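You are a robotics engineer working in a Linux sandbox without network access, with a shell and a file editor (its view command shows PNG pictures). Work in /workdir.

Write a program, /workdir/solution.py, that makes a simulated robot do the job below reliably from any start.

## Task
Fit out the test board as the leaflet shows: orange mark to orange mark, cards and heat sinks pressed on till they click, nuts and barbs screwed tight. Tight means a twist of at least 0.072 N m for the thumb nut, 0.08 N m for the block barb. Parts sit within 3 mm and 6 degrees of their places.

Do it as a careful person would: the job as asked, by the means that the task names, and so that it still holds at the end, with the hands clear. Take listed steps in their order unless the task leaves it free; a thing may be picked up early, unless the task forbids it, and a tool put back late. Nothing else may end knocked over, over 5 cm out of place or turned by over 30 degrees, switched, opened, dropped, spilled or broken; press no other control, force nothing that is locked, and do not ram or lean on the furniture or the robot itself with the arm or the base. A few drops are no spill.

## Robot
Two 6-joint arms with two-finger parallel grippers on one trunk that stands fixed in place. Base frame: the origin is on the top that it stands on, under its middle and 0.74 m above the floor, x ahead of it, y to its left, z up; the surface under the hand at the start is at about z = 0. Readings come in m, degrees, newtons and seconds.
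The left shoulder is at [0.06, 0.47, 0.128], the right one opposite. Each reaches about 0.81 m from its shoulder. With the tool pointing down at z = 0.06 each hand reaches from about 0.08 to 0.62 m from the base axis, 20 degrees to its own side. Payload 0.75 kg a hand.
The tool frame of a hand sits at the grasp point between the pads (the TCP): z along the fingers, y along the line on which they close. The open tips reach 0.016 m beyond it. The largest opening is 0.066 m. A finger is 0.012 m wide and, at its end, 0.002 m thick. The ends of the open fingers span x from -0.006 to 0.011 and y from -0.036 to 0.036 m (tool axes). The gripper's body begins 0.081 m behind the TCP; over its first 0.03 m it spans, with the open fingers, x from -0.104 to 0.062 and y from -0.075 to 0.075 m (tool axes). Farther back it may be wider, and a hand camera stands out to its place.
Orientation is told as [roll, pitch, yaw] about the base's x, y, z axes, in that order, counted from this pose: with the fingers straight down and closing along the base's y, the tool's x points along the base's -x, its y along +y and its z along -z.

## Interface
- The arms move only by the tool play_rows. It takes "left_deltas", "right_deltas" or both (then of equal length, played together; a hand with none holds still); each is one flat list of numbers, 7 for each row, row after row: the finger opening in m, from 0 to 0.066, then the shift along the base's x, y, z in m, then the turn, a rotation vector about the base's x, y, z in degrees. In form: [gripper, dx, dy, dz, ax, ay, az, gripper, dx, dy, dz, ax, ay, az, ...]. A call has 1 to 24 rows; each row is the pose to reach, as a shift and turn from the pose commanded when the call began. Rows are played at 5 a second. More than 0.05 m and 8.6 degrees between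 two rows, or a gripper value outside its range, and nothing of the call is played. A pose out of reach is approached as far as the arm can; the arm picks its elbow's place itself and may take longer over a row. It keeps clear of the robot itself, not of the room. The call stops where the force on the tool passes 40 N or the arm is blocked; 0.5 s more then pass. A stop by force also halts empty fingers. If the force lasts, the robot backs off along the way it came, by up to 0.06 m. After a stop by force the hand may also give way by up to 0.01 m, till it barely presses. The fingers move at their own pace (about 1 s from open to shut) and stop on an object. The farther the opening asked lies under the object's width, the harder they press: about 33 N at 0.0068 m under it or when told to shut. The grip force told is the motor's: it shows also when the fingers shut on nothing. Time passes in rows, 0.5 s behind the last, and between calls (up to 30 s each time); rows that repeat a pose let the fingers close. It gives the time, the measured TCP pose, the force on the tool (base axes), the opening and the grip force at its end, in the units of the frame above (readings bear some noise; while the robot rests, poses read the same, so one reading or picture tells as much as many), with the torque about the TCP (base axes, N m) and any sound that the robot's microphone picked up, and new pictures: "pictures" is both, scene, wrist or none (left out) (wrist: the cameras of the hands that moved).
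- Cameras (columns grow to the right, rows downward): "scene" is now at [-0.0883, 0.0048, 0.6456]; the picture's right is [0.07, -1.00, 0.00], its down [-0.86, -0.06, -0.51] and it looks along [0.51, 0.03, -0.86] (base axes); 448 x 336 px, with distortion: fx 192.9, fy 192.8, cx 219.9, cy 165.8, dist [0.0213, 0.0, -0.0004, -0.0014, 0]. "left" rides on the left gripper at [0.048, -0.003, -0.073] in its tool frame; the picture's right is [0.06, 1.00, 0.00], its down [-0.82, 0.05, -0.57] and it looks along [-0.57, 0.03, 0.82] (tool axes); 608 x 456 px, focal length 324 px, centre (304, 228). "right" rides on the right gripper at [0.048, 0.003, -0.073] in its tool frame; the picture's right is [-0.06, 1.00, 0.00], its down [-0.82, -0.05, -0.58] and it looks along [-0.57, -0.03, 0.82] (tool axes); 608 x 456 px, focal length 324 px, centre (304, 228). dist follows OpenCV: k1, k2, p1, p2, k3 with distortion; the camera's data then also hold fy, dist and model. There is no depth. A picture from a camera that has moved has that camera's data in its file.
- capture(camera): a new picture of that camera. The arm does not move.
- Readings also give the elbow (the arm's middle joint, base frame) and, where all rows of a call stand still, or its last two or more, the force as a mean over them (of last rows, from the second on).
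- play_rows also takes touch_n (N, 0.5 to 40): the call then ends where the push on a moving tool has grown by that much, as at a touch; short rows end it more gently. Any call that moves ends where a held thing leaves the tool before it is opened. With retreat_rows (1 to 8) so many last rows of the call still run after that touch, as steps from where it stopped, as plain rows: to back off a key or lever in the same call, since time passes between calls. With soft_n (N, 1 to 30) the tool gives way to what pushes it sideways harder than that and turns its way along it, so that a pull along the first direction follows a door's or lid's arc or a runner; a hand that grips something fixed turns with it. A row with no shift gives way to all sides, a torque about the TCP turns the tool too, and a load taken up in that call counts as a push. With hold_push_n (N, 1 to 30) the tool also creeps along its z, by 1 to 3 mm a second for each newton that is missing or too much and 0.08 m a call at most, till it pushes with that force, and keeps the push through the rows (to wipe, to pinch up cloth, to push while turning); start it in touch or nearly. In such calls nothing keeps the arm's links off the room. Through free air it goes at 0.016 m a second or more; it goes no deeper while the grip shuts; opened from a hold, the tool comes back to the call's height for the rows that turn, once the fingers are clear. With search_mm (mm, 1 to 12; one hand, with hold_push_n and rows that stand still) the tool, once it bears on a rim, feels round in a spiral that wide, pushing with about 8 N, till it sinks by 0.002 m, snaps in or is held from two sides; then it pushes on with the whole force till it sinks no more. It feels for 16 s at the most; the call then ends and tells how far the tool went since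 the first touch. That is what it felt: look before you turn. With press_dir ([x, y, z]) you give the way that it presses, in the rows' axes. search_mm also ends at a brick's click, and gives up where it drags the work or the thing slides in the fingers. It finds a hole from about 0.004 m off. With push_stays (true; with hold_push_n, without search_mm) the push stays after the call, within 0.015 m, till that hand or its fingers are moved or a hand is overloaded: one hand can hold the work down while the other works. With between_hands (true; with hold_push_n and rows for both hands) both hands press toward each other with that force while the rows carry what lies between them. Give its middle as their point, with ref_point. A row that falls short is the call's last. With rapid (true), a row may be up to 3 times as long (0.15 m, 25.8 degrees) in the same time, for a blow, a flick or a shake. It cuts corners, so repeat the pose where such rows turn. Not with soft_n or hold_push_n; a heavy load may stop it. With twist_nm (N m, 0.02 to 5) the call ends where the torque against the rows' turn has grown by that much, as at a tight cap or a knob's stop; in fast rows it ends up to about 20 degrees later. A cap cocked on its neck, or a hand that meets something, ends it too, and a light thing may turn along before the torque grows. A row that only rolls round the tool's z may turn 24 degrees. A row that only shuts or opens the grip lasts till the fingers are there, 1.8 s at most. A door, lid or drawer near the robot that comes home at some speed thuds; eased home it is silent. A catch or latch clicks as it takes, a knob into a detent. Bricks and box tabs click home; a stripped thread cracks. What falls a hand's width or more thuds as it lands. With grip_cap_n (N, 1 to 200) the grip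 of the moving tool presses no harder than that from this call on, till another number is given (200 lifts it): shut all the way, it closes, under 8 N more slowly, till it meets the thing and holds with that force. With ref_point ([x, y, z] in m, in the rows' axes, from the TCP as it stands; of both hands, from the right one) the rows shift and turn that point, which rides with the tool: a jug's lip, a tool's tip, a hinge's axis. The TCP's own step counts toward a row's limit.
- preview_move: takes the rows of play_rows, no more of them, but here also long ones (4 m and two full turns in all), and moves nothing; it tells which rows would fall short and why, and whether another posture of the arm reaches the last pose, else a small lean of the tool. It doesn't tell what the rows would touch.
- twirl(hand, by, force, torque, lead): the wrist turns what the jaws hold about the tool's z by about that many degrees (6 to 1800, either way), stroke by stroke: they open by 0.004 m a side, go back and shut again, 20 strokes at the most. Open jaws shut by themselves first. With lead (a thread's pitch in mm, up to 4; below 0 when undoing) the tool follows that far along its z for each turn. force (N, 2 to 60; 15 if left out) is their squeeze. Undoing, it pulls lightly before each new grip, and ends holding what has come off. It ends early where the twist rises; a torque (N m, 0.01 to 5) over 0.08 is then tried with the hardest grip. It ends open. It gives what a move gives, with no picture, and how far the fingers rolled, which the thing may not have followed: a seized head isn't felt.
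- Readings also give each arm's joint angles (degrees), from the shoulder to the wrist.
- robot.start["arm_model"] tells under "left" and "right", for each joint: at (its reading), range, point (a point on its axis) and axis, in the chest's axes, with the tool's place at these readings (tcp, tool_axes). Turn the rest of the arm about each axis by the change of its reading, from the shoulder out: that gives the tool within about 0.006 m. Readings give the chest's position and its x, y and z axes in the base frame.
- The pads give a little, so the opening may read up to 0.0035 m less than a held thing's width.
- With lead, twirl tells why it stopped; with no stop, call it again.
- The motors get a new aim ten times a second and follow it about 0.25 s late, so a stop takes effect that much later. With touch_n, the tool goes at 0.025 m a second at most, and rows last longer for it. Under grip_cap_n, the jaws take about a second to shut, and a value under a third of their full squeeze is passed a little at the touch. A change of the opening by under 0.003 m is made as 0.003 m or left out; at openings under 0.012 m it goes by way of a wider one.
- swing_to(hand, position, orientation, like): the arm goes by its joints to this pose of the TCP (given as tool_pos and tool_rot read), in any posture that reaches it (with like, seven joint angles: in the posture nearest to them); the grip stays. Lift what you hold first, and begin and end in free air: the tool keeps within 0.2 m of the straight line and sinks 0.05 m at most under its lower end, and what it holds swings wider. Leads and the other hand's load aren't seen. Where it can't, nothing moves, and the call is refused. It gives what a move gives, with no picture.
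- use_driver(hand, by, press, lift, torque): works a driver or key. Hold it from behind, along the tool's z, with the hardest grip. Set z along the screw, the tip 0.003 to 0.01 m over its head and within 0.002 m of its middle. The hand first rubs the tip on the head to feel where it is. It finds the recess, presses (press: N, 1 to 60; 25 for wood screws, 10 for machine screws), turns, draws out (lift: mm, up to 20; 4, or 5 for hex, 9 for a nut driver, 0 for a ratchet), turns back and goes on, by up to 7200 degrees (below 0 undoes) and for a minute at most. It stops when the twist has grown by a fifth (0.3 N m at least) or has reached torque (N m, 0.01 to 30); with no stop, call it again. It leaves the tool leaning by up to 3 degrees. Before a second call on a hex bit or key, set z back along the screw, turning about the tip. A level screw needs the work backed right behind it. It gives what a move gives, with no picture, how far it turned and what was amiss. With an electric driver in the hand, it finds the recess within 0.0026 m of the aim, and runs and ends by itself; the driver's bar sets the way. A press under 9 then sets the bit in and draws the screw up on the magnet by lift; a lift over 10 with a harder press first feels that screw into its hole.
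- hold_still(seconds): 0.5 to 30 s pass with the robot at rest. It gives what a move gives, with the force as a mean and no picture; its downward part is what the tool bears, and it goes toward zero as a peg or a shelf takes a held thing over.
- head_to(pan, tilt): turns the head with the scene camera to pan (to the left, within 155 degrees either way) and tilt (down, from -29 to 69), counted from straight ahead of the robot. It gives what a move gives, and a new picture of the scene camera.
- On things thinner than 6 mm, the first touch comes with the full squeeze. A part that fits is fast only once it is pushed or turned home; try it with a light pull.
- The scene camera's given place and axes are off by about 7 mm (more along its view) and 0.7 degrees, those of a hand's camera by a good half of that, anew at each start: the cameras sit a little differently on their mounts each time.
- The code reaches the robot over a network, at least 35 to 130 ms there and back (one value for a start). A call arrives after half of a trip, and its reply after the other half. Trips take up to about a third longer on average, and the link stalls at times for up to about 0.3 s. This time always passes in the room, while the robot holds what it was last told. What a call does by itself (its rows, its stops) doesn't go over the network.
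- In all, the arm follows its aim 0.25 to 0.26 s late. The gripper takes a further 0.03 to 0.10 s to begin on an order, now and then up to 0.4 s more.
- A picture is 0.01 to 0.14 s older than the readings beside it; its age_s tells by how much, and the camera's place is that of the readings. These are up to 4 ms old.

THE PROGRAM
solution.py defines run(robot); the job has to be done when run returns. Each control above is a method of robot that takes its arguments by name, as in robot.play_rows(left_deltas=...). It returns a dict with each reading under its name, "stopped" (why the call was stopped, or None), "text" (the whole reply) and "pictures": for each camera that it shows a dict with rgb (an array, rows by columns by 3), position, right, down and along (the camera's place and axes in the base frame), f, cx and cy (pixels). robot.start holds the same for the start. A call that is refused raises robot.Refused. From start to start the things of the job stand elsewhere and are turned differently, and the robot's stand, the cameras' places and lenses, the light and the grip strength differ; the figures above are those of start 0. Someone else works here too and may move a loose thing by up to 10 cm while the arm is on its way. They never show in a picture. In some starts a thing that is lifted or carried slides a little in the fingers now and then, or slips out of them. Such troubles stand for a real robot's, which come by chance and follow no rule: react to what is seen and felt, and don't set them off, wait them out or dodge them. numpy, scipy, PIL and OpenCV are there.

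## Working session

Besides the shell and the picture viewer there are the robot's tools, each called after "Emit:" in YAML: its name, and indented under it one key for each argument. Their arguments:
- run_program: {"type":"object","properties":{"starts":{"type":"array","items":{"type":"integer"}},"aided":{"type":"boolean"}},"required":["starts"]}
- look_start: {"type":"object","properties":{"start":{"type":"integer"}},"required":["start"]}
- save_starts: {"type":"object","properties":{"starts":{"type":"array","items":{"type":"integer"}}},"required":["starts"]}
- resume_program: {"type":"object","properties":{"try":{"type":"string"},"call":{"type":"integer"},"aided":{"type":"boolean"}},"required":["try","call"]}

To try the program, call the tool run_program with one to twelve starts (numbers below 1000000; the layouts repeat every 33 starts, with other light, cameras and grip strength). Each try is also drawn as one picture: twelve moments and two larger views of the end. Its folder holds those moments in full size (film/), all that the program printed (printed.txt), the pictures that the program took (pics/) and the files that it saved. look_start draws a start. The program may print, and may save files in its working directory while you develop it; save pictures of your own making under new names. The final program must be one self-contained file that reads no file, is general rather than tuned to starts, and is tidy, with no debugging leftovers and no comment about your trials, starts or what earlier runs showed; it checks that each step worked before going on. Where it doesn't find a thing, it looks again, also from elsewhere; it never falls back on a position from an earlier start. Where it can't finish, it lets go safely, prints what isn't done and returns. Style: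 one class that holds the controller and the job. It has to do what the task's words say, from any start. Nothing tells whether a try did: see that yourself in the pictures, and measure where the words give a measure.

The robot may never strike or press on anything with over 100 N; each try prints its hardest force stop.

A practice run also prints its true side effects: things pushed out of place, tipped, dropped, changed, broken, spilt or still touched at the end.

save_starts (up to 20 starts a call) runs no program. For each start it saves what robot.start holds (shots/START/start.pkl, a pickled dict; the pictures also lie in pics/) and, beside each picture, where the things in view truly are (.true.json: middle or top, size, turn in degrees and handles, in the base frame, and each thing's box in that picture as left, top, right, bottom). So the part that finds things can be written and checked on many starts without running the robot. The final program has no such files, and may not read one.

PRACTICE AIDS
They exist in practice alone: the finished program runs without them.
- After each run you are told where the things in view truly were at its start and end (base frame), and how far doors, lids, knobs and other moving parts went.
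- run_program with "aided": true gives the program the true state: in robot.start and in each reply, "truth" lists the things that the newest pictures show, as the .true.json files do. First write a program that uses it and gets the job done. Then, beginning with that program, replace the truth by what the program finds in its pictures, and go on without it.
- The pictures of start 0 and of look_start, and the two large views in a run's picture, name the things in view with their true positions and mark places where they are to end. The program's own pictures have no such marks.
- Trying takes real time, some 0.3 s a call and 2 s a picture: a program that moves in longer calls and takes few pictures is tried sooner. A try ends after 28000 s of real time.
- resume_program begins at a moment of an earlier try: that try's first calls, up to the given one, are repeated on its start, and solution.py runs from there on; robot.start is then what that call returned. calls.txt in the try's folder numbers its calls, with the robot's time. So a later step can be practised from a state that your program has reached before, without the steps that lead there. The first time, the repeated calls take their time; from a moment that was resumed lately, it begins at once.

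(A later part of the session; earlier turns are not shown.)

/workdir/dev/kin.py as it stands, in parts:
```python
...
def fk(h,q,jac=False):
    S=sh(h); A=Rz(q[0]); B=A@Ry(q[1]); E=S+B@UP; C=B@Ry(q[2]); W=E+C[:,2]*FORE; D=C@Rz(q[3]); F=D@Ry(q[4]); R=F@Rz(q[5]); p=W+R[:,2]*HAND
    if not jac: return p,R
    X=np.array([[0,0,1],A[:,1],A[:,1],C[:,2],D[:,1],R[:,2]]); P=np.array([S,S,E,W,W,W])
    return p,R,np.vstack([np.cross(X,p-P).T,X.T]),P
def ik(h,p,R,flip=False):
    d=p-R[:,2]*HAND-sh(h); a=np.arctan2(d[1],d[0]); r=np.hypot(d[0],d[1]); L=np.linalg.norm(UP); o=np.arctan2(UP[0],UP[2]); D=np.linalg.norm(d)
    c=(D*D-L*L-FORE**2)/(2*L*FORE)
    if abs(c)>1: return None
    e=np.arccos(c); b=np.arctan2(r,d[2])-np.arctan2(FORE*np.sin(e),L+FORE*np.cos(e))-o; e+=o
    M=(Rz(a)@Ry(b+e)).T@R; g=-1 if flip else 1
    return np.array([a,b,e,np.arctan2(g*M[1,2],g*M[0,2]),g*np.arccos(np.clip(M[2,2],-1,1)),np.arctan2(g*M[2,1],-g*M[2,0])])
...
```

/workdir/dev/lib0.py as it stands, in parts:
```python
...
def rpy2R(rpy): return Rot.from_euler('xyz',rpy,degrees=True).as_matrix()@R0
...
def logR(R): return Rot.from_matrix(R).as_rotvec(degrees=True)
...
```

```bash
cd /workdir; python3 - <<'EOF'
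import sys; sys.path.insert(0,'/workdir/dev')
from lib0 import *
np.set_printoptions(precision=2,suppress=True,linewidth=170,floatmode='fixed')
for d in ['009_start20']:
  L=pickle.load(open(f'/workdir/runs/{d}/log.pkl','rb'))
  print(L[2][3].keys(), {k:v for k,v in L[2][3]['pictures']['left'].items() if k!='rgb'})
  for h in ['left']:
    for a,b in list(zip(L,L[1:]))[10:75]:
      if a[1]=='play_rows' and h+'_deltas' in a[2]:
        qc0=ik(h,*a[4][h]); qc=ik(h,*b[4][h]); r=a[3]; q=ik(h,np.array(r[h+'_tool_pos']),rpy2R(r[h+'_tool_rot']))
        J=fk(h,q,True)[2]; tau=J.T@np.r_[r[h+'_force'],r[h+'_ft_torque']]
        print(a[0],'dq',' '.join('%6.1f'%x for x in np.degrees(qc-qc0)),'e',' '.join('%5.2f'%x for x in np.degrees(q-qc)),'tau',' '.join('%5.2f'%x for x in tau))
EOF
```

```text
dict_keys(['stopped', 'text', 'taken', 'truth', 'pictures']) {'position': array([0.26, 0.17, 0.30]), 'right': array([-0.06,  1.00,  0.01]), 'down': array([0.82, 0.04, 0.57]), 'along': array([ 0.57,  0.04, -0.82]), 'f': 324.2, 'cx': 304.0, 'cy': 228.0, 'age_s': 0.025}
12 dq  -24.4   18.6  -10.8    2.1   -0.8  -42.7 e -0.32 -0.53  1.03  0.59 -0.23 -0.05 tau -0.27  0.66  1.91 -0.21  1.11  0.04
14 dq    9.8  -22.6   24.3  -12.5  -15.4   44.0 e -0.18  0.64 -0.36  0.40  0.17 -0.77 tau  0.08 -0.18 -1.84 -0.06 -1.14  0.01
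16 dq    8.6   24.6  -34.3   -2.1   -2.4  -73.5 e -0.48  0.26 -0.21  1.37  0.59 -0.79 tau -0.15  0.78  2.22  0.19  1.56 -0.00
18 dq  -15.3    9.6    4.1   35.9   14.0   -3.2 e -0.48 -0.03 -0.43  0.62  0.44 -0.07 tau  0.35 -1.02 -0.58  0.23 -0.04  0.04
20 dq   -3.5    2.8  -27.6  -24.6   24.6   17.7 e -0.39  0.67 -0.94  1.30  0.92 -0.28 tau  0.11  1.27  2.26  0.07  1.83 -0.02
22 dq   25.5  -18.4   49.9  -24.6  -38.6    9.7 e -0.26  1.10 -0.50  1.43  0.42 -1.14 tau  0.72  0.33 -1.62  0.06 -1.33  0.01
24 dq    0.3   10.1  -24.6   15.4   20.8   90.9 e  0.08 -0.38  0.93 -0.83 -0.34 -0.39 tau -0.18  0.39  2.13  0.07  1.58 -0.01
26 dq  -24.7  -29.3   40.4   20.6  -33.4   15.8 e  0.52  0.93 -0.83 -1.47  1.05  1.25 tau -0.12 -0.05 -1.70  0.01 -1.07 -0.01
28 dq    3.1    0.7    7.6    5.0   -7.7  -43.2 e -0.07  0.02 -0.05 -0.65  0.15  0.78 tau  0.06  0.00 -1.11  0.15 -0.64  0.01
30 dq   17.8    9.4  -16.7  -30.6   12.5   65.7 e  0.39 -0.09  0.31 -0.56  0.56  0.17 tau -0.13  0.03  1.25  0.16  0.78  0.02
32 dq   -8.4   23.8  -32.4   18.1   11.8   59.3 e  0.37  0.71 -0.93 -0.91  2.08  0.03 tau  0.41  0.85  2.21  0.07  1.54 -0.04
34 dq   -2.7   -8.4    1.6    8.1    6.7  -81.6 e  0.53  1.60 -0.70 -1.12  0.23  1.04 tau -0.19 -0.42 -2.09  0.02 -1.70 -0.01
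36 dq    0.1    0.1   -0.2   -0.0    0.0    0.1 e  0.39  1.41 -0.39 -1.08  0.20  0.48 tau  0.19 -0.18 -1.28  0.16 -1.14 -0.00
38 dq    0.1    0.1   -0.2   -0.0    0.0    0.1 e  0.28  1.25 -0.20 -1.07  0.19  0.37 tau -0.37  0.59 -0.74 -0.10 -1.08 -0.04
40 dq    0.1    0.1   -0.2   -0.0    0.0    0.1 e  0.22  1.13 -0.04 -1.07  0.17  0.30 tau -0.42  0.15 -1.12 -0.06 -1.11 -0.00
42 dq    0.2    0.2   -0.4   -0.0    0.1    0.2 e  0.26  0.94  0.25 -1.05  0.16  0.34 tau -0.04  1.39  1.24 -0.13  0.31 -0.03
44 dq   -0.1   -0.1    0.2    0.0   -0.0   -0.1 e  0.37  1.02  0.05 -1.05  0.28  0.37 tau -0.12  1.02  1.33 -0.13  0.60 -0.00
46 dq   -0.1   -0.1    0.2    0.0   -0.0   -0.1 e  0.51  1.01  0.04 -1.08  0.17  0.49 tau -0.14 -0.20 -1.26  0.06 -0.98  0.05
48 dq   -0.2   -0.2    0.3    0.0   -0.1   -0.2 e  0.45  1.32 -0.50 -1.08  0.42  0.47 tau  0.15 -0.43 -2.14  0.24 -1.64  0.05
50 dq   -0.2   -0.2    0.3    0.0   -0.1   -0.2 e  0.49  1.43 -0.48 -1.08  0.35  0.61 tau -0.24 -0.29 -2.15  0.04 -1.72  0.01
52 dq   -0.3   -0.3    0.5    0.0   -0.1   -0.3 e  0.43  1.53 -0.58 -1.08  0.37  0.56 tau -0.41 -0.45 -2.37  0.01 -1.84  0.00
54 dq   -0.3   -0.3    0.5    0.0   -0.1   -0.3 e  0.50  1.48 -0.61 -1.08  0.52  0.65 tau -0.50 -0.45 -2.59 -0.04 -1.99  0.00
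56 dq   20.0    8.7  -21.0  -18.2   20.5   42.1 e  0.40  0.73 -0.94 -0.51  1.35 -0.54 tau -0.08  1.06  2.27  0.16  1.82 -0.02
58 dq   -9.5  -12.8   36.4   11.4  -26.1   68.7 e  0.17  2.24 -2.02 -0.40  2.58  0.16 tau -0.53  0.09 -2.07 -0.23 -1.62 -0.02
60 dq   -3.7   22.4  -38.5   -0.2   10.2  -72.2 e  0.52  1.07 -1.54 -1.06  2.03  0.71 tau  0.36  1.80  2.89  0.10  2.24  0.02
62 dq  -10.3   -9.2   12.1   13.5    1.5   55.3 e  0.30  3.36 -3.57 -0.92  3.05  0.57 tau -0.33 -0.42 -2.50  0.08 -2.41 -0.03
64 dq   29.6   -7.2    8.3  -35.1    5.0  -29.2 e  0.45  2.53 -2.05 -0.46  1.86 -0.16 tau  0.76  0.06 -2.09  0.04 -2.06 -0.02
66 dq    5.4    4.8    6.6   -5.3  -15.2   43.1 e -0.09  0.75 -2.01  0.35  2.59 -0.88 tau  0.10 -1.22 -0.89 -0.11 -0.07 -0.00
68 dq  -38.4  -13.2   21.2   36.9  -15.1  -54.0 e  0.21  1.90 -1.87 -1.74  2.34  1.35 tau  0.15 -0.26 -2.01  0.13 -1.26 -0.06
70 dq   21.3    4.9  -30.0   -7.4   23.3   56.6 e  0.38  1.56 -2.38 -0.08  2.97  0.07 tau  0.15  0.61  2.06 -0.01  1.58  0.02
72 dq  -24.0   16.3  -29.4    7.2   25.6  -66.4 e  0.22  2.40 -4.65 -1.14  3.24  0.78 tau -0.23  1.01  1.80 -0.26  1.86  0.03
74 dq   15.3  -28.5   60.6   -6.0  -46.7  -77.6 e  0.11  0.92 -0.27 -0.47  0.38  0.70 tau  0.12 -0.24 -2.08  0.14 -1.32 -0.03
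```

```bash
cd /workdir; cat > dev/bmap1.py <<'EOF'
import sys; sys.path.insert(0,'/workdir/dev')
from lib0 import *
import cv2
def cam(p): 
    R=np.array([p['right'],p['down'],p['along']]).T; u,_,vt=np.linalg.svd(R); return np.array(p['position']),u@vt
def K(p): return np.array([[p['f'],0,p['cx']],[0,p['f'],p['cy']],[0,0,1]])
X0,Y0,RES,N=0.50,0.22,0.0004,(950,950)   # ortho: col=(Y0-y)/RES,row=(X0-x)/RES
ZB=0.01
def Hplane(p,c,R,z=ZB,res=RES,x0=X0,y0=Y0):
    A=np.array([[0,-res,x0],[-res,0,y0],[0,0,z]]); A[:,2]-=c
    return K(p)@R.T@A
def ortho(p,c,R): return cv2.warpPerspective(p['rgb'],Hplane(p,c,R),N,flags=cv2.INTER_CUBIC|cv2.WARP_INVERSE_MAP)
def frames(d):
    L=pickle.load(open(f'/workdir/runs/{d}/log.pkl','rb')); out=[]
    for a,b in zip(L,L[1:]):
        if b[1]=='capture' and b[2]['camera']!='scene' and 'left_tool_pos' in a[3]:
            h=b[2]['camera']; out.append(dict(n=b[0],h=h,pic=b[3]['pictures'][h],r=a[3],cmd=b[4][h],truth=b[3].get('truth')))
    return out
if __name__=='__main__':
    F=frames('009_start20')
    ims=[cv2.resize(ortho(F[i]['pic'],*cam(F[i]['pic'])),None,fx=.5,fy=.5,interpolation=cv2.INTER_AREA) for i in (5,8,11,30,80,83,86,100)]
    cv2.imwrite('/workdir/v/a.png',np.vstack([np.hstack(ims[:4]),np.hstack(ims[4:])])[:,:,::-1])
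EOF
python3 dev/bmap1.py
```

```text
(no output)
```

View /workdir/v/a.png

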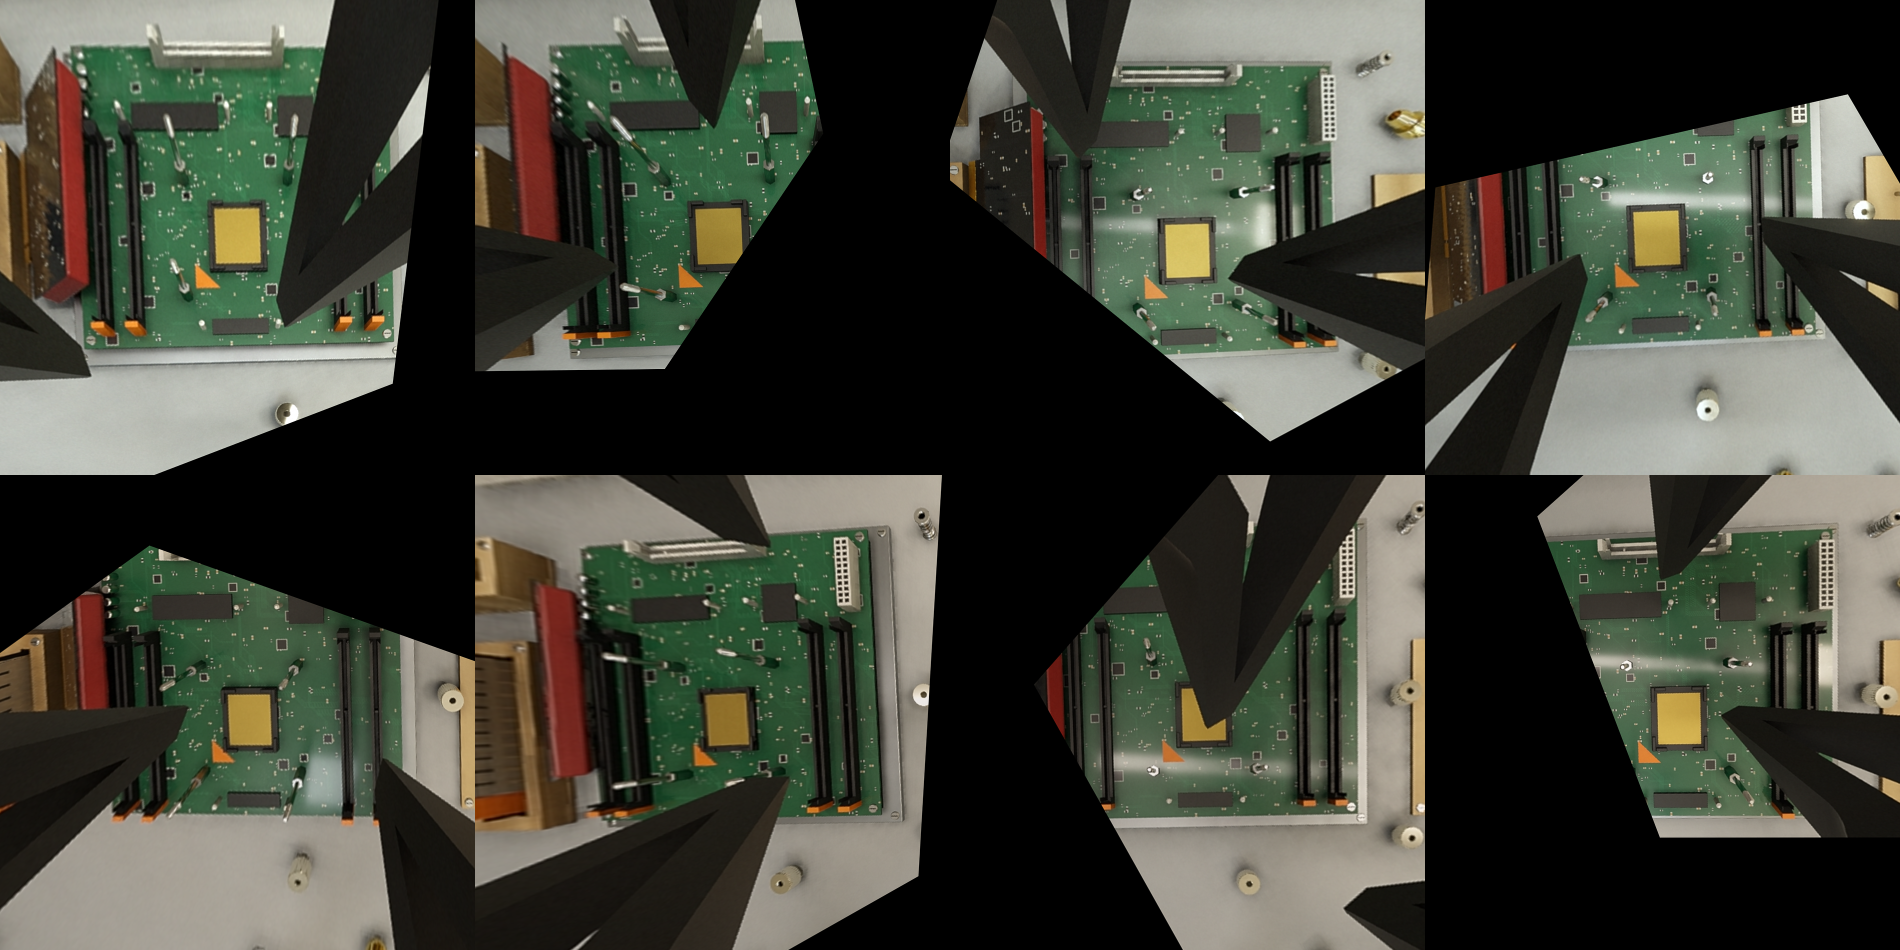

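```bash
cd /workdir; cat > dev/bmap2.py <<'EOF'
from bmap1 import *
from scipy.optimize import least_squares
from scipy.sparse import lil_matrix
F=[f for d in ('009_start20','009_start13') for f in frames(d)]
F=[f for i,f in enumerate(F) if i==0 or np.linalg.norm(f['pic']['position']-F[i-1]['pic']['position'])>0.02]
print(len(F))
sift=cv2.SIFT_create(2500,contrastThreshold=0.02); bf=cv2.BFMatcher()
def feats(o):
    g=o.astype(np.float32); green=((g[...,1]>1.12*g[...,0])&(g[...,1]>1.08*g[...,2])&(g[...,1]>30)).astype(np.float32)
    m=(cv2.blur(green,(25,25))>0.6).astype(np.uint8)
    k,d=sift.detectAndCompute(o[...,0].copy(),m); return np.array([x.pt for x in k]),d
def pnp(f,ref):
    p=f['pic']; c,R=f.get('pose',cam(p)); o=ortho(p,c,R); k,d=feats(o)
    if len(k)<10: return 0
    ms=[m for m,n in bf.knnMatch(d,ref[1],k=2) if m.distance<0.8*n.distance]
    a=k[[m.queryIdx for m in ms]]; b=ref[0][[m.trainIdx for m in ms]]; s=np.linalg.norm(a-b,axis=1)<120; a,b=a[s],b[s]
    if len(a)<10: return 0
    H,inl=cv2.findHomography(a,b,cv2.RANSAC,2.0); inl=inl.ravel()>0
    if inl.sum()<12: return 0
    uv=cv2.perspectiveTransform(a[inl][None],Hplane(p,c,R))[0]; X=np.c_[X0-b[inl][:,1]*RES,Y0-b[inl][:,0]*RES,np.full(inl.sum(),ZB)]
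    r=cv2.Rodrigues(R.T)[0]; t=(-R.T@c).reshape(3,1); _,r,t=cv2.solvePnP(X,uv,K(p),None,r,t,True)
    R=cv2.Rodrigues(r)[0].T; f['pose']=(-R@t.ravel(),R); f['H']=Hplane(p,*f.get('old',cam(p)))@np.linalg.inv(H)
    return inl.sum()
i0=int(np.argmax([len(feats(ortho(f['pic'],*cam(f['pic'])))[0]) for f in F])); 
ref=feats(ortho(F[i0]['pic'],*cam(F[i0]['pic'])))
def mosaic(G):
    acc=np.zeros((len(G),)+N+(3,),np.uint8); val=np.zeros((len(G),)+N,bool)
    for i,f in enumerate(G):
        acc[i]=ortho(f['pic'],*f['pose']); fm=cv2.dilate((cv2.blur(f['pic']['rgb'].max(2),(21,21))<55).astype(np.uint8),np.ones((9,9))); fm[:150]=0
        val[i]=cv2.warpPerspective(1-fm,Hplane(f['pic'],*f['pose']),N,flags=cv2.WARP_INVERSE_MAP|cv2.INTER_NEAREST)>0
    out=np.zeros(N+(3,),np.uint8)
    for r in range(0,N[0],50):
        a=np.where(val[:,r:r+50,:,None],acc[:,r:r+50],255); a.sort(0); k=val[:,r:r+50].sum(0)//2
        out[r:r+50]=np.take_along_axis(a,k[None,:,:,None],0)[0]
    return out
for it in range(2):
    n=[pnp(f,ref) for f in F]; print(n)
    M=mosaic([f for f,k in zip(F,n) if k>25][:70]); ref=feats(M)
cv2.imwrite('/workdir/v/mosaic0.png',M[:,:,::-1])
for f in F: f.pop('truth')
pickle.dump([f for f,k in zip(F,n) if k>15],open('/workdir/dev/F.pkl','wb'))
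EOF
cd dev; time python3 bmap2.py
```

```text
148
[np.int64(20), np.int64(73), np.int64(75), np.int64(39), np.int64(30), np.int64(41), np.int64(34), np.int64(53), np.int64(79), np.int64(65), np.int64(23), np.int64(50), np.int64(25), np.int64(28), np.int64(29), np.int64(18), np.int64(55), np.int64(19), 0, np.int64(19), np.int64(20), np.int64(17), np.int64(43), np.int64(1235), np.int64(21), np.int64(76), np.int64(20), np.int64(21), np.int64(62), np.int64(108), np.int64(25), np.int64(12), np.int64(92), np.int64(41), np.int64(17), np.int64(28), np.int64(26), 0, np.int64(77), np.int64(39), np.int64(30), np.int64(34), np.int64(21), np.int64(41), np.int64(37), 0, np.int64(59), np.int64(36), np.int64(35), np.int64(50), np.int64(31), np.int64(21), np.int64(23), np.int64(44), np.int64(53), np.int64(20), np.int64(28), np.int64(84), np.int64(32), np.int64(60), np.int64(30), np.int64(41), np.int64(29), np.int64(21), np.int64(59), np.int64(28), np.int64(21), np.int64(46), np.int64(39), 0, np.int64(12), np.int64(18), np.int64(41), np.int64(45), 0, np.int64(22), np.int64(34), 0, np.int64(12), np.int64(25), 0, 0, np.int64(24), np.int64(35), 0, np.int64(24), 0, np.int64(13), 0, 0, np.int64(17), 0, 0, 0, 0, 0, 0, np.int64(57), 0, 0, 0, np.int64(12), 0, np.int64(32), np.int64(13), 0, np.int64(33), 0, np.int64(17), 0, 0, 0, np.int64(50), np.int64(32), np.int64(38), 0, np.int64(18), np.int64(28), np.int64(33), 0, np.int64(37), np.int64(28), np.int64(15), np.int64(28), np.int64(14), 0, np.int64(19), np.int64(17), np.int64(24), np.int64(16), np.int64(27), np.int64(53), np.int64(27), np.int64(36), np.int64(28), np.int64(25), np.int64(33), np.int64(17), np.int64(34), np.int64(29), np.int64(20), np.int64(26), np.int64(39), 0, 0, np.int64(14), np.int64(29), np.int64(13)]
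[np.int64(47), np.int64(57), np.int64(71), np.int64(91), np.int64(76), np.int64(75), np.int64(49), np.int64(91), np.int64(106), np.int64(88), np.int64(42), np.int64(64), np.int64(62), np.int64(61), np.int64(40), np.int64(31), np.int64(90), np.int64(32), 0, np.int64(26), np.int64(30), np.int64(43), np.int64(82), np.int64(165), np.int64(42), np.int64(138), np.int64(43), np.int64(28), np.int64(131), np.int64(107), np.int64(37), np.int64(42), np.int64(101), np.int64(66), np.int64(19), np.int64(46), np.int64(28), 0, np.int64(116), np.int64(77), np.int64(65), np.int64(38), np.int64(43), np.int64(62), np.int64(80), np.int64(31), np.int64(108), np.int64(78), np.int64(64), np.int64(75), np.int64(46), np.int64(24), np.int64(46), np.int64(61), np.int64(80), np.int64(31), np.int64(70), np.int64(117), np.int64(93), np.int64(102), np.int64(58), np.int64(87), np.int64(61), np.int64(27), np.int64(92), np.int64(35), np.int64(47), np.int64(73), np.int64(75), np.int64(21), np.int64(19), np.int64(40), np.int64(100), np.int64(67), 0, np.int64(19), np.int64(45), 0, np.int64(14), np.int64(28), np.int64(22), np.int64(17), np.int64(32), np.int64(47), np.int64(20), np.int64(29), np.int64(13), np.int64(14), 0, 0, np.int64(21), np.int64(14), 0, 0, np.int64(17), 0, 0, np.int64(46), np.int64(13), np.int64(15), np.int64(20), np.int64(14), np.int64(20), np.int64(42), 0, 0, np.int64(37), np.int64(14), np.int64(12), 0, np.int64(18), 0, np.int64(92), np.int64(63), np.int64(62), np.int64(25), np.int64(36), np.int64(49), np.int64(58), np.int64(23), np.int64(70), np.int64(43), np.int64(43), np.int64(36), np.int64(27), 0, np.int64(24), np.int64(25), np.int64(45), np.int64(18), np.int64(40), np.int64(63), np.int64(44), np.int64(86), np.int64(60), np.int64(51), np.int64(46), np.int64(23), np.int64(56), np.int64(29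), np.int64(42), np.int64(39), np.int64(52), 0, np.int64(20), np.int64(19), np.int64(58), np.int64(28)]
real	1m15.231s
user	1m24.846s
sys	0m12.762s
```

View /workdir/v/mosaic0.png

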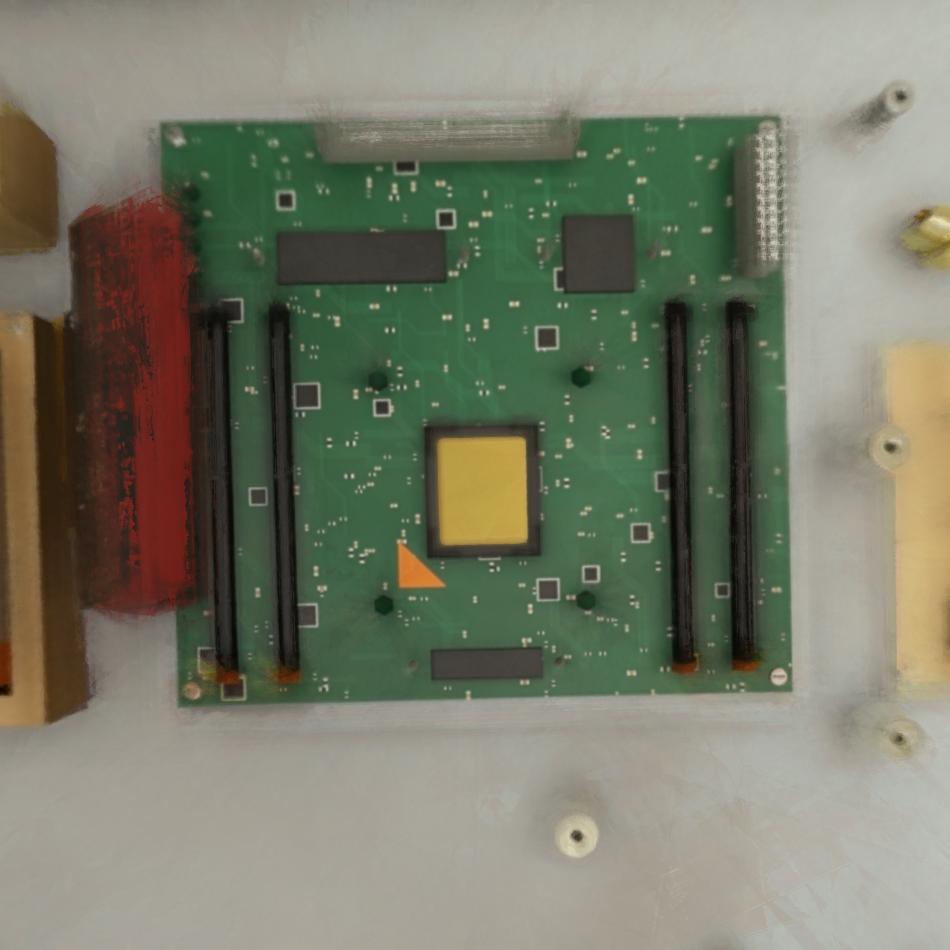

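```bash
cd /workdir; cat > dev/bmap3.py <<'EOF'
from bmap1 import *
from scipy.optimize import least_squares
from scipy.sparse import lil_matrix
from scipy.spatial import cKDTree
def pads(o,res=RES,thr=0.05):
    g=o.astype(np.float32); s=0.0008/res
    r=np.log(cv2.GaussianBlur(g[...,0],(0,0),s)+12); w=cv2.GaussianBlur(g,(0,0),3*s)
    d=r-np.log(w[...,0]+12)
    k=int(8*s)|1; bg=cv2.medianBlur(o,k).astype(np.float32)
    green=(bg[...,1]>1.1*bg[...,0])&(bg[...,1]>1.04*bg[...,2])&(bg[...,1]>25)
    y,x=np.nonzero((d==cv2.dilate(d,np.ones((5,5))))&(d>thr)&green); m=(x>1)&(y>1)&(x<d.shape[1]-2)&(y<d.shape[0]-2); x,y=x[m],y[m]
    dx=(d[y,x+1]-d[y,x-1])/2; dy=(d[y+1,x]-d[y-1,x])/2; xx=d[y,x+1]+d[y,x-1]-2*d[y,x]; yy=d[y+1,x]+d[y-1,x]-2*d[y,x]; xy=(d[y+1,x+1]+d[y-1,x-1]-d[y+1,x-1]-d[y-1,x+1])/4
    det=xx*yy-xy*xy; m=det>0.12*(xx+yy)**2; det[~m]=1
    P=np.c_[x-(yy*dx-xy*dy)/det,y-(xx*dy-xy*dx)/det]
    return P[m],d[y,x][m]
if __name__=='__main__':
    F=pickle.load(open('F.pkl','rb')); M=cv2.imread('../v/mosaic0.png')[:,:,::-1].copy()
    P,_=pads(M); Lm=np.c_[X0-P[:,1]*RES,Y0-P[:,0]*RES]; print(len(Lm))
    def proj(p,c,R,X): Y=(X-c)@R; return Y[:,:2]/Y[:,2:]*p['f']+[p['cx'],p['cy']]
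    for it,tol in enumerate([0.0012,0.0008,0.0006]):
        obs=[]; allp=[]
        for i,f in enumerate(F):
            Q,_=pads(ortho(f['pic'],*f['pose'])); W=np.c_[X0-Q[:,1]*RES,Y0-Q[:,0]*RES]; allp.append(W)
            uv=cv2.perspectiveTransform(Q[None],Hplane(f['pic'],*f['pose']))[0]
            d,j=cKDTree(Lm).query(W); m=d<tol; f['n_in']=m.sum(); f['n_all']=len(W)
            if m.sum()>=12: obs+=[(i,jj,*u) for jj,u in zip(j[m],uv[m])]
        obs=np.array(obs); I=obs[:,0].astype(int); J=obs[:,1].astype(int); nf=len(F)
        c0=np.array([f['pose'][0] for f in F]); R0_=np.array([f['pose'][1] for f in F]); fs=np.array([f['pic']['f'] for f in F])
        def unpack(x): return c0+x[:nf*6].reshape(-1,6)[:,:3],Rot.from_rotvec(x[:nf*6].reshape(-1,6)[:,3:]).as_matrix()@R0_,Lm+x[nf*6:].reshape(-1,2)
        def res(x):
            c,R,L=unpack(x); Y=np.einsum('ni,nij->nj',np.c_[L[J],np.full(len(J),ZB)]-c[I],R[I])
            return np.r_[(Y[:,:2]/Y[:,2:]*fs[I,None]+[304,228]-obs[:,2:]).ravel(),x*10]
        S=lil_matrix((len(I)*2+nf*6+len(Lm)*2,nf*6+len(Lm)*2),dtype=int); k=np.arange(len(I))
        for a in range(2):
            for b in range(6): S[2*k+a,I*6+b]=1
            for b in range(2): S[2*k+a,nf*6+J*2+b]=1
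        n=S.shape[1]; S[len(I)*2+np.arange(n),np.arange(n)]=1
        r=least_squares(res,np.zeros(n),jac_sparsity=S,loss='soft_l1',f_scale=0.3,x_scale=1e-3,max_nfev=25)
        c,R,Lm=unpack(r.x); e=np.linalg.norm(res(r.x)[:len(I)*2].reshape(-1,2),axis=1)
        for i,f in enumerate(F): f['pose']=(c[i],R[i])
        print(len(I),'median px',np.median(e),np.percentile(e,90),'n_in',np.percentile([f['n_in'] for f in F],[0,10,50,90]),np.median([f['n_all'] for f in F]))
        cnt=np.bincount(J,minlength=len(Lm)); err=np.array([np.median(e[J==j]) if cnt[j] else 9 for j in range(len(Lm))])
        if it==0:
            A=np.vstack(allp); t=cKDTree(A); nb=np.array([len(x) for x in t.query_ball_point(A,0.0004)]); add=[]
            for j in np.argsort(-nb):
                if nb[j]<10: break
                if np.min(np.linalg.norm(np.vstack([Lm]+add)-A[j],axis=1))>0.0015: add.append(A[j][None])
            Lm=np.vstack([Lm[cnt>=6]]+add); print('added',len(add))
        else: keep=(cnt>=8)&(err<0.5); Lm=Lm[keep]; cnt=cnt[keep]; err=err[keep]
        print(len(Lm))
    pickle.dump((F,Lm,cnt,err),open('F2.pkl','wb'))
EOF
cd dev; time python3 bmap3.py
```

```text
372
21864 median px 0.831218603954548 1.8117380531160603 n_in [ 81.  134.  184.  219.8] 307.0
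added 171
500
23805 median px 0.2191509789472666 0.6680140537078996 n_in [ 87.  141.2 203.  232.8] 299.0
329
20514 median px 0.16126901630712895 0.41017071155754203 n_in [ 75.  122.6 170.  204.6] 303.0
325
real	0m36.536s
user	0m44.148s
sys	0m1.597s
```

```bash
cd /workdir; cat > dev/cal1.py <<'EOF'
from bmap1 import *
from scipy.optimize import least_squares
np.set_printoptions(precision=2,suppress=True,linewidth=170)
F,Lm,cnt,err=pickle.load(open('F2.pkl','rb'))
run=0
for i,f in enumerate(F):
    if i and f['n']<F[i-1]['n']: run+=1
    f['run']=run
mount={}
for h in('left','right'):
  for run in (0,1):
    G=[f for f in F if f['h']==h and f['run']==run]
    ms=[]
    for f in G:
        p,R=np.array(f['r'][h+'_tool_pos']),rpy2R(f['r'][h+'_tool_rot']); c,Rc=cam(f['pic']); ms.append(np.r_[R.T@(c-p)*1000,logR(R.T@Rc)])
    m=np.median(ms,0); print(h,run,m,np.std(ms,0),G[0]['pic']['f']); mount[h]=(m[:3]/1000,rv(m[3:]))
for f in F:
    h=f['h']; c,Rc=cam(f['pic']); R=Rc@mount[h][1].T; p=c-R@mount[h][0]; f['q']=ik(h,p,R)
def grav(h,q):
    p,R,J,P=fk(h,q,True); X=J[3:].T; out=np.zeros(6)
    masses=[(1,(P[1]+P[2])/2,0.8),(2,P[2]*0.55+P[3]*0.45,0.75),(4,P[3]+R[:,2]*0.07,0.75)]
    for k,c,m in masses:
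        for j in range(k+1): out[j]+=np.cross(c-P[j],[0,0,-9.81*m])@X[j]
    return out
prev={}
for f in F:
    k=(f['h'],f['run']); f['g']=grav(f['h'],f['q'])
    f['dir']=np.clip((f['q']-prev[k])/0.02,-1,1) if k in prev else np.zeros(6); prev[k]=f['q']
ctr=np.array([0.31,0.03,ZB])
def model(x,f,use):
    h=f['h']; a=x[6+(0 if h=='left' else 24):][:24]
    q=f['q']+a[:6]+use[0]*a[6:12]*f['g']+use[1]*a[12:18]*f['dir']
    p,R=fk(h,q); c=p+R@(mount[h][0]+a[18:21]*0.3); Rc=R@rv(np.degrees(a[21:24]))@mount[h][1]
    B=rv([0,0,np.degrees(x[3])]); ct=ctr+x[:3]+B@((f['pose'][0]-ctr)*(1+x[4])); Rt=B@f['pose'][1]
    return np.r_[(ct-c)*1000,logR(Rt@Rc.T)]
for run in (0,1):
    G=[f for f in F if f['run']==run]
    E=np.array([model(np.zeros(54),f,(0,0)) for f in G]); print('raw',E.mean(0),E.std(0))
    for use in [(0,0),(1,0),(1,1)]:
        r=least_squares(lambda x:np.r_[np.concatenate([model(x,f,use)*[1,1,1,4,4,4] for f in G]),x*5],np.zeros(54),loss='soft_l1',max_nfev=15)
        E=np.array([model(r.x,f,use) for f in G]); print('run',run,use,'rms',E.std(0),'board',r.x[:3]*1000,np.degrees(r.x[3]).round(2),'scale',r.x[4].round(4))
        if use==(1,1):
          for k in (6,30):
            a=r.x[k:k+24]; print('  off',np.degrees(a[:6]),'flex',np.degrees(a[6:12]),'lash',np.degrees(a[12:18]),'mount',a[18:21]*300,np.degrees(a[21:]))
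EOF
cd dev; time python3 cal1.py
```

```text
left 0 [ 47.75  -2.65 -72.21 -28.04 -26.44  83.58] [0.42 0.37 0.27 0.09 0.11 0.11] 324.2
left 1 [ 47.83  -2.68 -72.32 -28.1  -26.44  83.57] [0.3  0.28 0.23 0.07 0.04 0.07] 324.2
right 0 [ 47.77   2.98 -73.56 -26.89 -28.5   90.19] [0.46 0.46 0.3  0.11 0.11 0.11] 324.2
right 1 [ 47.86   3.13 -73.44 -26.85 -28.51  90.14] [0.35 0.38 0.32 0.08 0.09 0.08] 324.2Traceback (most recent call last):
  File "/workdir/dev/cal1.py", line 27, in <module>
    k=(f['h'],f['run']); f['g']=grav(f['h'],f['q'])
                                ~~~~^^^^^^^^^^^^^^^
  File "/workdir/dev/cal1.py", line 20, in grav
    p,R,J,P=fk(h,q,True); X=J[3:].T; out=np.zeros(6)
            ~~^^^^^^^^^^
  File "/workdir/dev/kin.py", line 14, in fk
    S=sh(h); A=Rz(q[0]); B=A@Ry(q[1]); E=S+B@UP; C=B@Ry(q[2]); W=E+C[:,2]*FORE; D=C@Rz(q[3]); F=D@Ry(q[4]); R=F@Rz(q[5]); p=W+R[:,2]*HAND
                  ~^^^
TypeError: 'NoneType' object is not subscriptable

real	0m0.500s
user	0m0.615s
sys	0m0.087s
```

```bash
cd /workdir/dev; sed -i 's/^def grav(h,q):/F=[f for f in F if f["q"] is not None]\ndef grav(h,q):/' cal1.py; time python3 cal1.py | tail -n +5
```

```text
raw [ 1.65 -0.18  0.95  0.15  1.13 -0.33] [3.4  3.98 2.78 1.83 0.89 0.38]
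run 0 (0, 0) rms [0.38 0.26 0.41 0.07 0.04 0.05] board [ 1.53 -1.62  5.99] -1.41 scale -0.0154
run 0 (1, 0) rms [0.74 0.81 0.51 0.17 0.16 0.11] board [ 0.68 -1.84  6.97] -0.82 scale -0.0154
run 0 (1, 1) rms [0.36 0.25 0.34 0.06 0.04 0.05] board [ 1.05 -1.44  6.26] -1.4 scale -0.015
  off [ 0.44 -0.9   0.98 -1.31 -1.04  1.3 ] flex [-0.    0.03 -0.11  0.18 -0.24  0.  ] lash [ 0.01 -0.03 -0.05  0.   -0.03 -0.01] mount [-4.67  4.21 -0.75] [-0.   -0.21  1.18]
  off [-0.92 -0.62  0.62  2.63 -0.67  0.29] flex [-0.    0.02 -0.08 -0.14 -0.18 -0.  ] lash [ 0.01 -0.02 -0.04 -0.02 -0.01 -0.02] mount [ 2.82  2.2  -3.05] [-0.02 -0.07  0.22]
raw [ 3.01  4.36 -1.83 -1.08 -1.27  2.61] [4.47 3.78 2.68 1.67 1.75 1.68]
run 1 (0, 0) rms [0.34 0.49 0.37 0.05 0.08 0.05] board [-5.57 -3.35  3.56] -1.11 scale -0.0127
run 1 (1, 0) rms [0.34 0.5  0.34 0.07 0.09 0.06] board [-5.35 -3.35  3.27] -1.15 scale -0.0131
run 1 (1, 1) rms [0.31 0.49 0.32 0.05 0.06 0.06] board [-5.27 -3.43  3.27] -1.11 scale -0.0137
  off [ 0.23  0.55 -0.46 -0.58  1.85  0.54] flex [ 0.   -0.03  0.   -0.04 -0.55 -0.  ] lash [-0.02  0.02  0.02 -0.01 -0.02  0.  ] mount [ 0.66 -0.4   0.52] [ 0.06 -0.29  0.55]
  off [ 1.27  0.53 -0.04 -3.31  0.48 -0.62] flex [ 0.   -0.02 -0.02  0.25  0.11 -0.  ] lash [-0.02 -0.01 -0.01 -0.03  0.   -0.  ] mount [ 1.7  -1.98 -0.88] [-0.29  0.05 -0.56]
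real	0m19.781s
user	0m25.729s
sys	0m0.104s
```

```bash
cd /workdir; cat > dev/bmap4.py <<'EOF'
from bmap3 import *
np.set_printoptions(precision=3,suppress=True,linewidth=170)
F,Lm,cnt,err=pickle.load(open('F2.pkl','rb'))
run=0
for i,f in enumerate(F):
    if i and f['n']<F[i-1]['n']: run+=1
    f['cam']=run*2+(f['h']=='right')
obs=[]
for i,f in enumerate(F):
    Q,_=pads(ortho(f['pic'],*f['pose'])); W=np.c_[X0-Q[:,1]*RES,Y0-Q[:,0]*RES]
    uv=cv2.perspectiveTransform(Q[None],Hplane(f['pic'],*f['pose']))[0]
    d,j=cKDTree(Lm).query(W); m=d<0.0005; obs+=[(i,jj,*u) for jj,u in zip(j[m],uv[m])]
obs=np.array(obs); I=obs[:,0].astype(int); J=obs[:,1].astype(int); nf=len(F); C=np.array([f['cam'] for f in F])[I]
c=np.array([f['pose'][0] for f in F]); R=np.array([f['pose'][1] for f in F]); intr=np.zeros((4,4)); nl=len(Lm)
import scipy.sparse as sp, scipy.sparse.linalg as sla
def res(c,R,L,intr):
    Y=np.einsum('ni,nij->nj',np.c_[L[J],np.full(len(J),ZB)]-c[I],R[I]); x=Y[:,:2]/Y[:,2:]; k=intr[C]
    return x*(1+k[:,3:]*(x*x).sum(1,keepdims=True))*324.2*(1+k[:,:1])+[304,228]+k[:,1:3]*300-obs[:,2:]
for it in range(8):
    r=res(c,R,Lm,intr); w=1/np.sqrt(1+(np.linalg.norm(r,axis=1)/0.25)**2); rows=[];cols=[];vals=[]; e=1e-6; k=np.arange(len(I))
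    def add(r2,col):
        for a in range(2): rows.append(2*k+a); cols.append(col); vals.append((r2-r)[:,a]/e*w)
    for b in range(3):
        d=np.eye(3)[b]*e; add(res(c+d,R,Lm,intr),I*6+b); add(res(c,Rot.from_rotvec(d).as_matrix()@R,Lm,intr),I*6+3+b)
    for b in range(2): add(res(c,R,Lm+np.eye(2)[b]*e,intr),nf*6+J*2+b)
    for b in range(4): add(res(c,R,Lm,intr+np.eye(4)[b]*e),nf*6+nl*2+C*4+b)
    A=sp.csr_matrix((np.concatenate(vals),(np.concatenate(rows),np.concatenate(cols)))); H=(A.T@A).toarray()
    x=-np.linalg.solve(H+np.eye(len(H))*10,A.T@(r*w[:,None]).ravel())
    p=x[:nf*6].reshape(-1,6); c=c+p[:,:3]; R=Rot.from_rotvec(p[:,3:]).as_matrix()@R; Lm=Lm+x[nf*6:nf*6+2*nl].reshape(-1,2); intr=intr+x[-16:].reshape(4,4)
    print(np.median(np.linalg.norm(r,axis=1)),end=' ')
print(); print(intr*[100,300,300,100])
for i,f in enumerate(F): f['pose']=(c[i],R[i])
pickle.dump((F,Lm,cnt,err),open('F3.pkl','wb'))
EOF
cd dev; time python3 bmap4.py; python3 -c "
import pickle
print([(pickle.load(open(f'../shots/{n}/start.pkl','rb'))['pictures']['left']['f'],pickle.load(open(f'../shots/{n}/start.pkl','rb'))['pictures']['scene']['f']) for n in range(0,35,3)])"
```

```text
0.15663813788633654 0.1489432591144916 0.14844249736242832 0.14802300680379493 0.14771387867160415 0.1476140954289684 0.1475822925328183 0.14744141170844544 
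[[-0.047 -0.548 -0.364  0.008]
 [ 0.031 -0.592 -0.367  0.031]
 [ 0.057 -0.542 -0.314  0.011]
 [-0.002 -0.539 -0.461  0.023]]
[(324.2, 192.9), (324.2, 190.0), (324.2, 211.8), (324.2, 190.2), (324.2, 208.8), (324.2, 205.8), (324.2, 208.4), (324.2, 182.4), (324.2, 201.6), (324.2, 205.3), (324.2, 199.5), (324.2, 208.3)]
real	0m11.107s
user	0m11.444s
sys	0m0.820s
```

```bash
cd /workdir/dev; sed -i "s/F2.pkl/F3.pkl/; s/for use in \[(0,0),(1,0),(1,1)\]/for use in [(0,0),(1,1)]/; s/max_nfev=15/max_nfev=40/" cal1.py; python3 cal1.py | tail -n +5; sed -i "s/def K(p): .*/def K(p): return np.array([[p['f'],0,p['cx']-0.5],[0,p['f'],p['cy']-0.5],[0,0,1]])/" bmap1.py
cat > bmap5.py <<'EOF'
from bmap1 import *
F,Lm,cnt,err=pickle.load(open('F3.pkl','rb'))
def mos(F,z,x0,y0,res,N,best=40):
    acc=[];val=[]
    for f in F:
        H=Hplane(f['pic'],*f['pose'],z=z,res=res,x0=x0,y0=y0)
        fm=cv2.dilate((cv2.blur(f['pic']['rgb'].max(2),(21,21))<50).astype(np.uint8),np.ones((9,9))); fm[:150]=0
        v=cv2.warpPerspective(1-fm,H,N,flags=cv2.WARP_INVERSE_MAP|cv2.INTER_NEAREST)>0
        if v.mean()<0.3: continue
        acc.append(cv2.warpPerspective(f['pic']['rgb'],H,N,flags=cv2.INTER_CUBIC|cv2.WARP_INVERSE_MAP)); val.append(v)
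        if len(acc)>=best: break
    acc=np.array(acc);val=np.array(val); out=np.zeros(N[::-1]+(3,),np.uint8)
    for r in range(0,N[1],50):
        a=np.where(val[:,r:r+50,:,None],acc[:,r:r+50],255); a.sort(0); k=val[:,r:r+50].sum(0)//2
        out[r:r+50]=np.take_along_axis(a,k[None,:,:,None],0)[0]
    return out
if __name__=='__main__':
    M=mos(F[74:],ZB,0.47,0.175,0.0002,(1400,1400),70); cv2.imwrite('../v/mosaic1.png',M[:,:,::-1])
    g=M.astype(float); dark=((g[...,1]<62)&(g[...,0]<40)).astype(np.uint8)
    n,lab,st,ce=cv2.connectedComponentsWithStats(cv2.morphologyEx(dark,cv2.MORPH_OPEN,np.ones((9,9))))
    for i in range(1,n):
        if 600<st[i,4]<2500: print(st[i],ce[i],0.47-ce[i][1]*0.0002,0.175-ce[i][0]*0.0002)
    gold=((g[...,0]>150)&(g[...,2]<120)&(g[...,1]>130)).astype(np.uint8)
    cs=max(cv2.findContours(gold,0,1)[0],key=cv2.contourArea); print(cv2.minAreaRect(cs))
    green=((g[...,1]>1.15*g[...,0])).astype(np.uint8); cs=max(cv2.findContours(green,0,1)[0],key=cv2.contourArea); print(cv2.minAreaRect(cs))
EOF
python3 bmap5.py
```

```text
raw [ 1.59 -0.16  0.81  0.13  1.12 -0.34] [3.4  3.9  2.81 1.81 0.87 0.38]
run 0 (0, 0) rms [0.34 0.25 0.37 0.06 0.04 0.04] board [ 1.86 -1.8   5.58] -1.38 scale -0.0151
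run 0 (1, 1) rms [0.3  0.24 0.3  0.05 0.04 0.04] board [ 1.41 -1.71  5.77] -1.38 scale -0.0147
  off [ 0.45 -0.79  1.05 -1.3  -1.07  1.29] flex [ 0.    0.03 -0.15  0.16 -0.1   0.  ] lash [ 0.01 -0.03 -0.05 -0.   -0.03 -0.01] mount [-4.77  4.02 -0.35] [ 0.04 -0.16  1.17]
  off [-0.96 -0.62  0.75  2.61 -0.66  0.25] flex [ 0.    0.02 -0.12 -0.   -0.04  0.  ] lash [ 0.01 -0.02 -0.04 -0.01 -0.01 -0.01] mount [ 2.99  1.89 -2.64] [ 0.02 -0.04  0.2 ]
raw [ 3.01  4.44 -1.92 -1.11 -1.27  2.61] [4.63 3.93 2.7  1.69 1.76 1.68]
run 1 (0, 0) rms [0.33 0.47 0.37 0.04 0.09 0.05] board [-5.23 -3.55  3.01] -1.09 scale -0.0128
run 1 (1, 1) rms [0.29 0.47 0.32 0.04 0.06 0.05] board [-4.91 -3.7   2.66] -1.1 scale -0.0138
  off [ 0.25  0.64 -0.09 -0.57  1.85  0.54] flex [-0.   -0.03 -0.14  0.05 -0.25 -0.  ] lash [-0.03  0.02  0.02 -0.01 -0.02 -0.02] mount [ 0.68 -0.62  1.11] [ 0.1  -0.25  0.56]
  off [ 1.23  0.56 -0.02 -3.32  0.47 -0.66] flex [-0.   -0.02 -0.03  0.39  0.23 -0.  ] lash [-0.02 -0.01 -0.02 -0.03  0.    0.  ] mount [ 1.81 -2.28 -0.37] [-0.26  0.09 -0.58]
[872 171  42  22 749] [892.45660881 180.24432577] 0.4339511348464619 -0.003491321762349814
[571 178  36  19 634] [588.56309148 186.91640379] 0.4326167192429022 0.05728738170347002
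[ 917  584   43   41 1361] [937.11021308 604.59000735] 0.34908199853049227 -0.012422042615723772
[ 491  592   64   41 1993] [523.94430507 612.02609132] 0.3475947817360762 0.07021113898645256
[628 945  66  23 977] [657.58955988 958.89662231] 0.2782206755373592 0.04348208802456499
[ 929 1032   43   38 1351] [ 949.2057735  1051.24870466] 0.2597502590673575 -0.014841154700222098
[ 507 1039   60   47 1844] [ 540.94685466 1061.03253796] 0.2577934924078091 0.06681062906724511
((788.9006958007812, 827.033203125), (199.10787963867188, 72.63504028320312), 89.01788330078125)
((735.234619140625, 669.7722778320312), (1161.4481201171875, 1238.6324462890625), 88.66912841796875)
```

```bash
cd /workdir; python3 -c "
import json,collections
for n in range(33):
    al={}
    for c in ['scene','left','right']:
        t=json.load(open(f'shots/{n}/pics/000_{c}.true.json'))
        for th in t['things']:
            al[(th['name'],tuple(th['centre']))]=th
    print(n,' '.join(f'({th[\"centre\"][0]:.3f},{th[\"centre\"][1]:.3f},{th[\"centre\"][2]:.3f} y{th[\"yaw\"]:.0f} t{th[\"tilt\"]})' for k,th in al.items() if k[0] in('memory stick',)))
" | awk 'NR<=33' | cut -c1-130; python3 - <<'EOF'
import pickle,cv2,numpy as np
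ims=[]
for n in range(33):
    p=pickle.load(open(f'/workdir/shots/{n}/start.pkl','rb'))['pictures']['scene']
    res=0.0045; x,y=np.meshgrid(0.72-np.arange(175)*res,0.76-np.arange(300)*res,indexing='ij'); X=np.stack([x,y,0*x],-1)-p['position']
    Y=X@np.array([p['right'],p['down'],p['along']]).T; u=Y[...,:2]/Y[...,2:]; u=u*(1+p['dist'][0]*(u*u).sum(-1,keepdims=True))*p['f']+[p['cx'],p['cy']]
    im=cv2.remap(p['rgb'],u.astype(np.float32),None,cv2.INTER_CUBIC)[:,:,::-1].copy(); cv2.putText(im,str(n),(3,14),0,0.5,(0,255,255),1); ims.append(im)
ims+=[0*im]*3
cv2.imwrite('/workdir/v/a.png',np.vstack([np.hstack(ims[k:k+6]) for k in range(0,36,6)]))
EOF
```

```text
0 (0.295,0.308,0.022 y-90 t0) (0.295,0.276,0.022 y-90 t0) (0.295,0.244,0.022 y90 t0) (0.295,0.212,0.022 y-90 t0)
1 (0.295,0.308,0.022 y-90 t0) (0.295,0.276,0.022 y-90 t0) (0.295,0.244,0.022 y90 t0)
2 (0.295,0.408,0.022 y-90 t0) (0.295,0.376,0.022 y-90 t0) (0.295,0.344,0.022 y90 t0)
3 (0.245,0.308,0.022 y-90 t0) (0.245,0.276,0.022 y-90 t0) (0.245,0.244,0.022 y90 t0)
4 (0.295,0.308,0.022 y-90 t0) (0.295,0.276,0.022 y-90 t0) (0.295,0.244,0.022 y90 t0) (0.295,0.212,0.022 y-90 t0)
5 (0.295,0.258,0.022 y-90 t0) (0.295,0.226,0.022 y-90 t0) (0.295,0.194,0.022 y90 t0)
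6 (0.295,0.308,0.022 y-90 t0)
7 (0.245,0.308,0.022 y-90 t0) (0.245,0.276,0.022 y-90 t0) (0.245,0.244,0.022 y90 t0)
8 (0.245,0.358,0.022 y-90 t0) (0.245,0.326,0.022 y-90 t0) (0.245,0.294,0.022 y90 t0)
9 (0.245,0.258,0.022 y-90 t0) (0.245,0.226,0.022 y-90 t0)
10 (0.295,0.358,0.022 y-90 t0) (0.295,0.326,0.022 y-90 t0) (0.295,0.294,0.022 y90 t0) (0.295,0.262,0.022 y-90 t0)
11 (0.295,0.308,0.022 y-90 t0) (0.295,0.276,0.022 y-90 t0) (0.295,0.244,0.022 y90 t0) (0.295,0.212,0.022 y-90 t0)
12 (0.295,0.308,0.022 y-90 t0)
13 (0.295,0.308,0.022 y-90 t0)
14 (0.295,0.308,0.022 y-90 t0) (0.295,0.276,0.022 y-90 t0)
15 (0.295,0.308,0.022 y-90 t0) (0.295,0.276,0.022 y-90 t0)
16 (0.295,0.308,0.022 y-90 t0)
17 (0.295,0.308,0.022 y-90 t0)
18 (0.295,0.358,0.022 y-90 t0) (0.295,0.326,0.022 y-90 t0) (0.295,0.294,0.022 y90 t0) (0.295,0.262,0.022 y-90 t0)
19 (0.295,0.308,0.022 y-90 t0) (0.295,0.276,0.022 y-90 t0) (0.295,0.244,0.022 y90 t0)
20 (0.295,0.308,0.022 y-90 t0)
21 (0.295,0.308,0.022 y-90 t0) (0.295,0.276,0.022 y-90 t0) (0.295,0.244,0.022 y90 t0)
22 (0.295,0.358,0.022 y-90 t0)
23 (0.295,0.508,0.022 y-90 t0) (0.295,0.476,0.022 y-90 t0) (0.295,0.444,0.022 y90 t0) (0.295,0.412,0.022 y-90 t0)
24 (0.245,0.358,0.022 y-90 t0) (0.245,0.326,0.022 y-90 t0) (0.245,0.294,0.022 y90 t0)
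25 (0.295,0.408,0.022 y-90 t0) (0.295,0.376,0.022 y-90 t0) (0.295,0.344,0.022 y90 t0)
26 (0.295,0.508,0.022 y-90 t0) (0.295,0.476,0.022 y-90 t0) (0.295,0.444,0.022 y90 t0) (0.295,0.412,0.022 y-90 t0)
27 (0.245,0.258,0.022 y-90 t0) (0.245,0.226,0.022 y-90 t0)
28 (0.245,0.258,0.022 y-90 t0) (0.245,0.226,0.022 y-90 t0) (0.245,0.194,0.022 y90 t0)
29 (0.245,0.358,0.022 y-90 t0)
30 (0.245,0.258,0.022 y-90 t0) (0.245,0.226,0.022 y-90 t0) (0.245,0.194,0.022 y90 t0) (0.245,0.162,0.022 y-90 t0)
31 (0.245,0.258,0.022 y-90 t0)
32 (0.295,0.308,0.022 y-90 t0)
```

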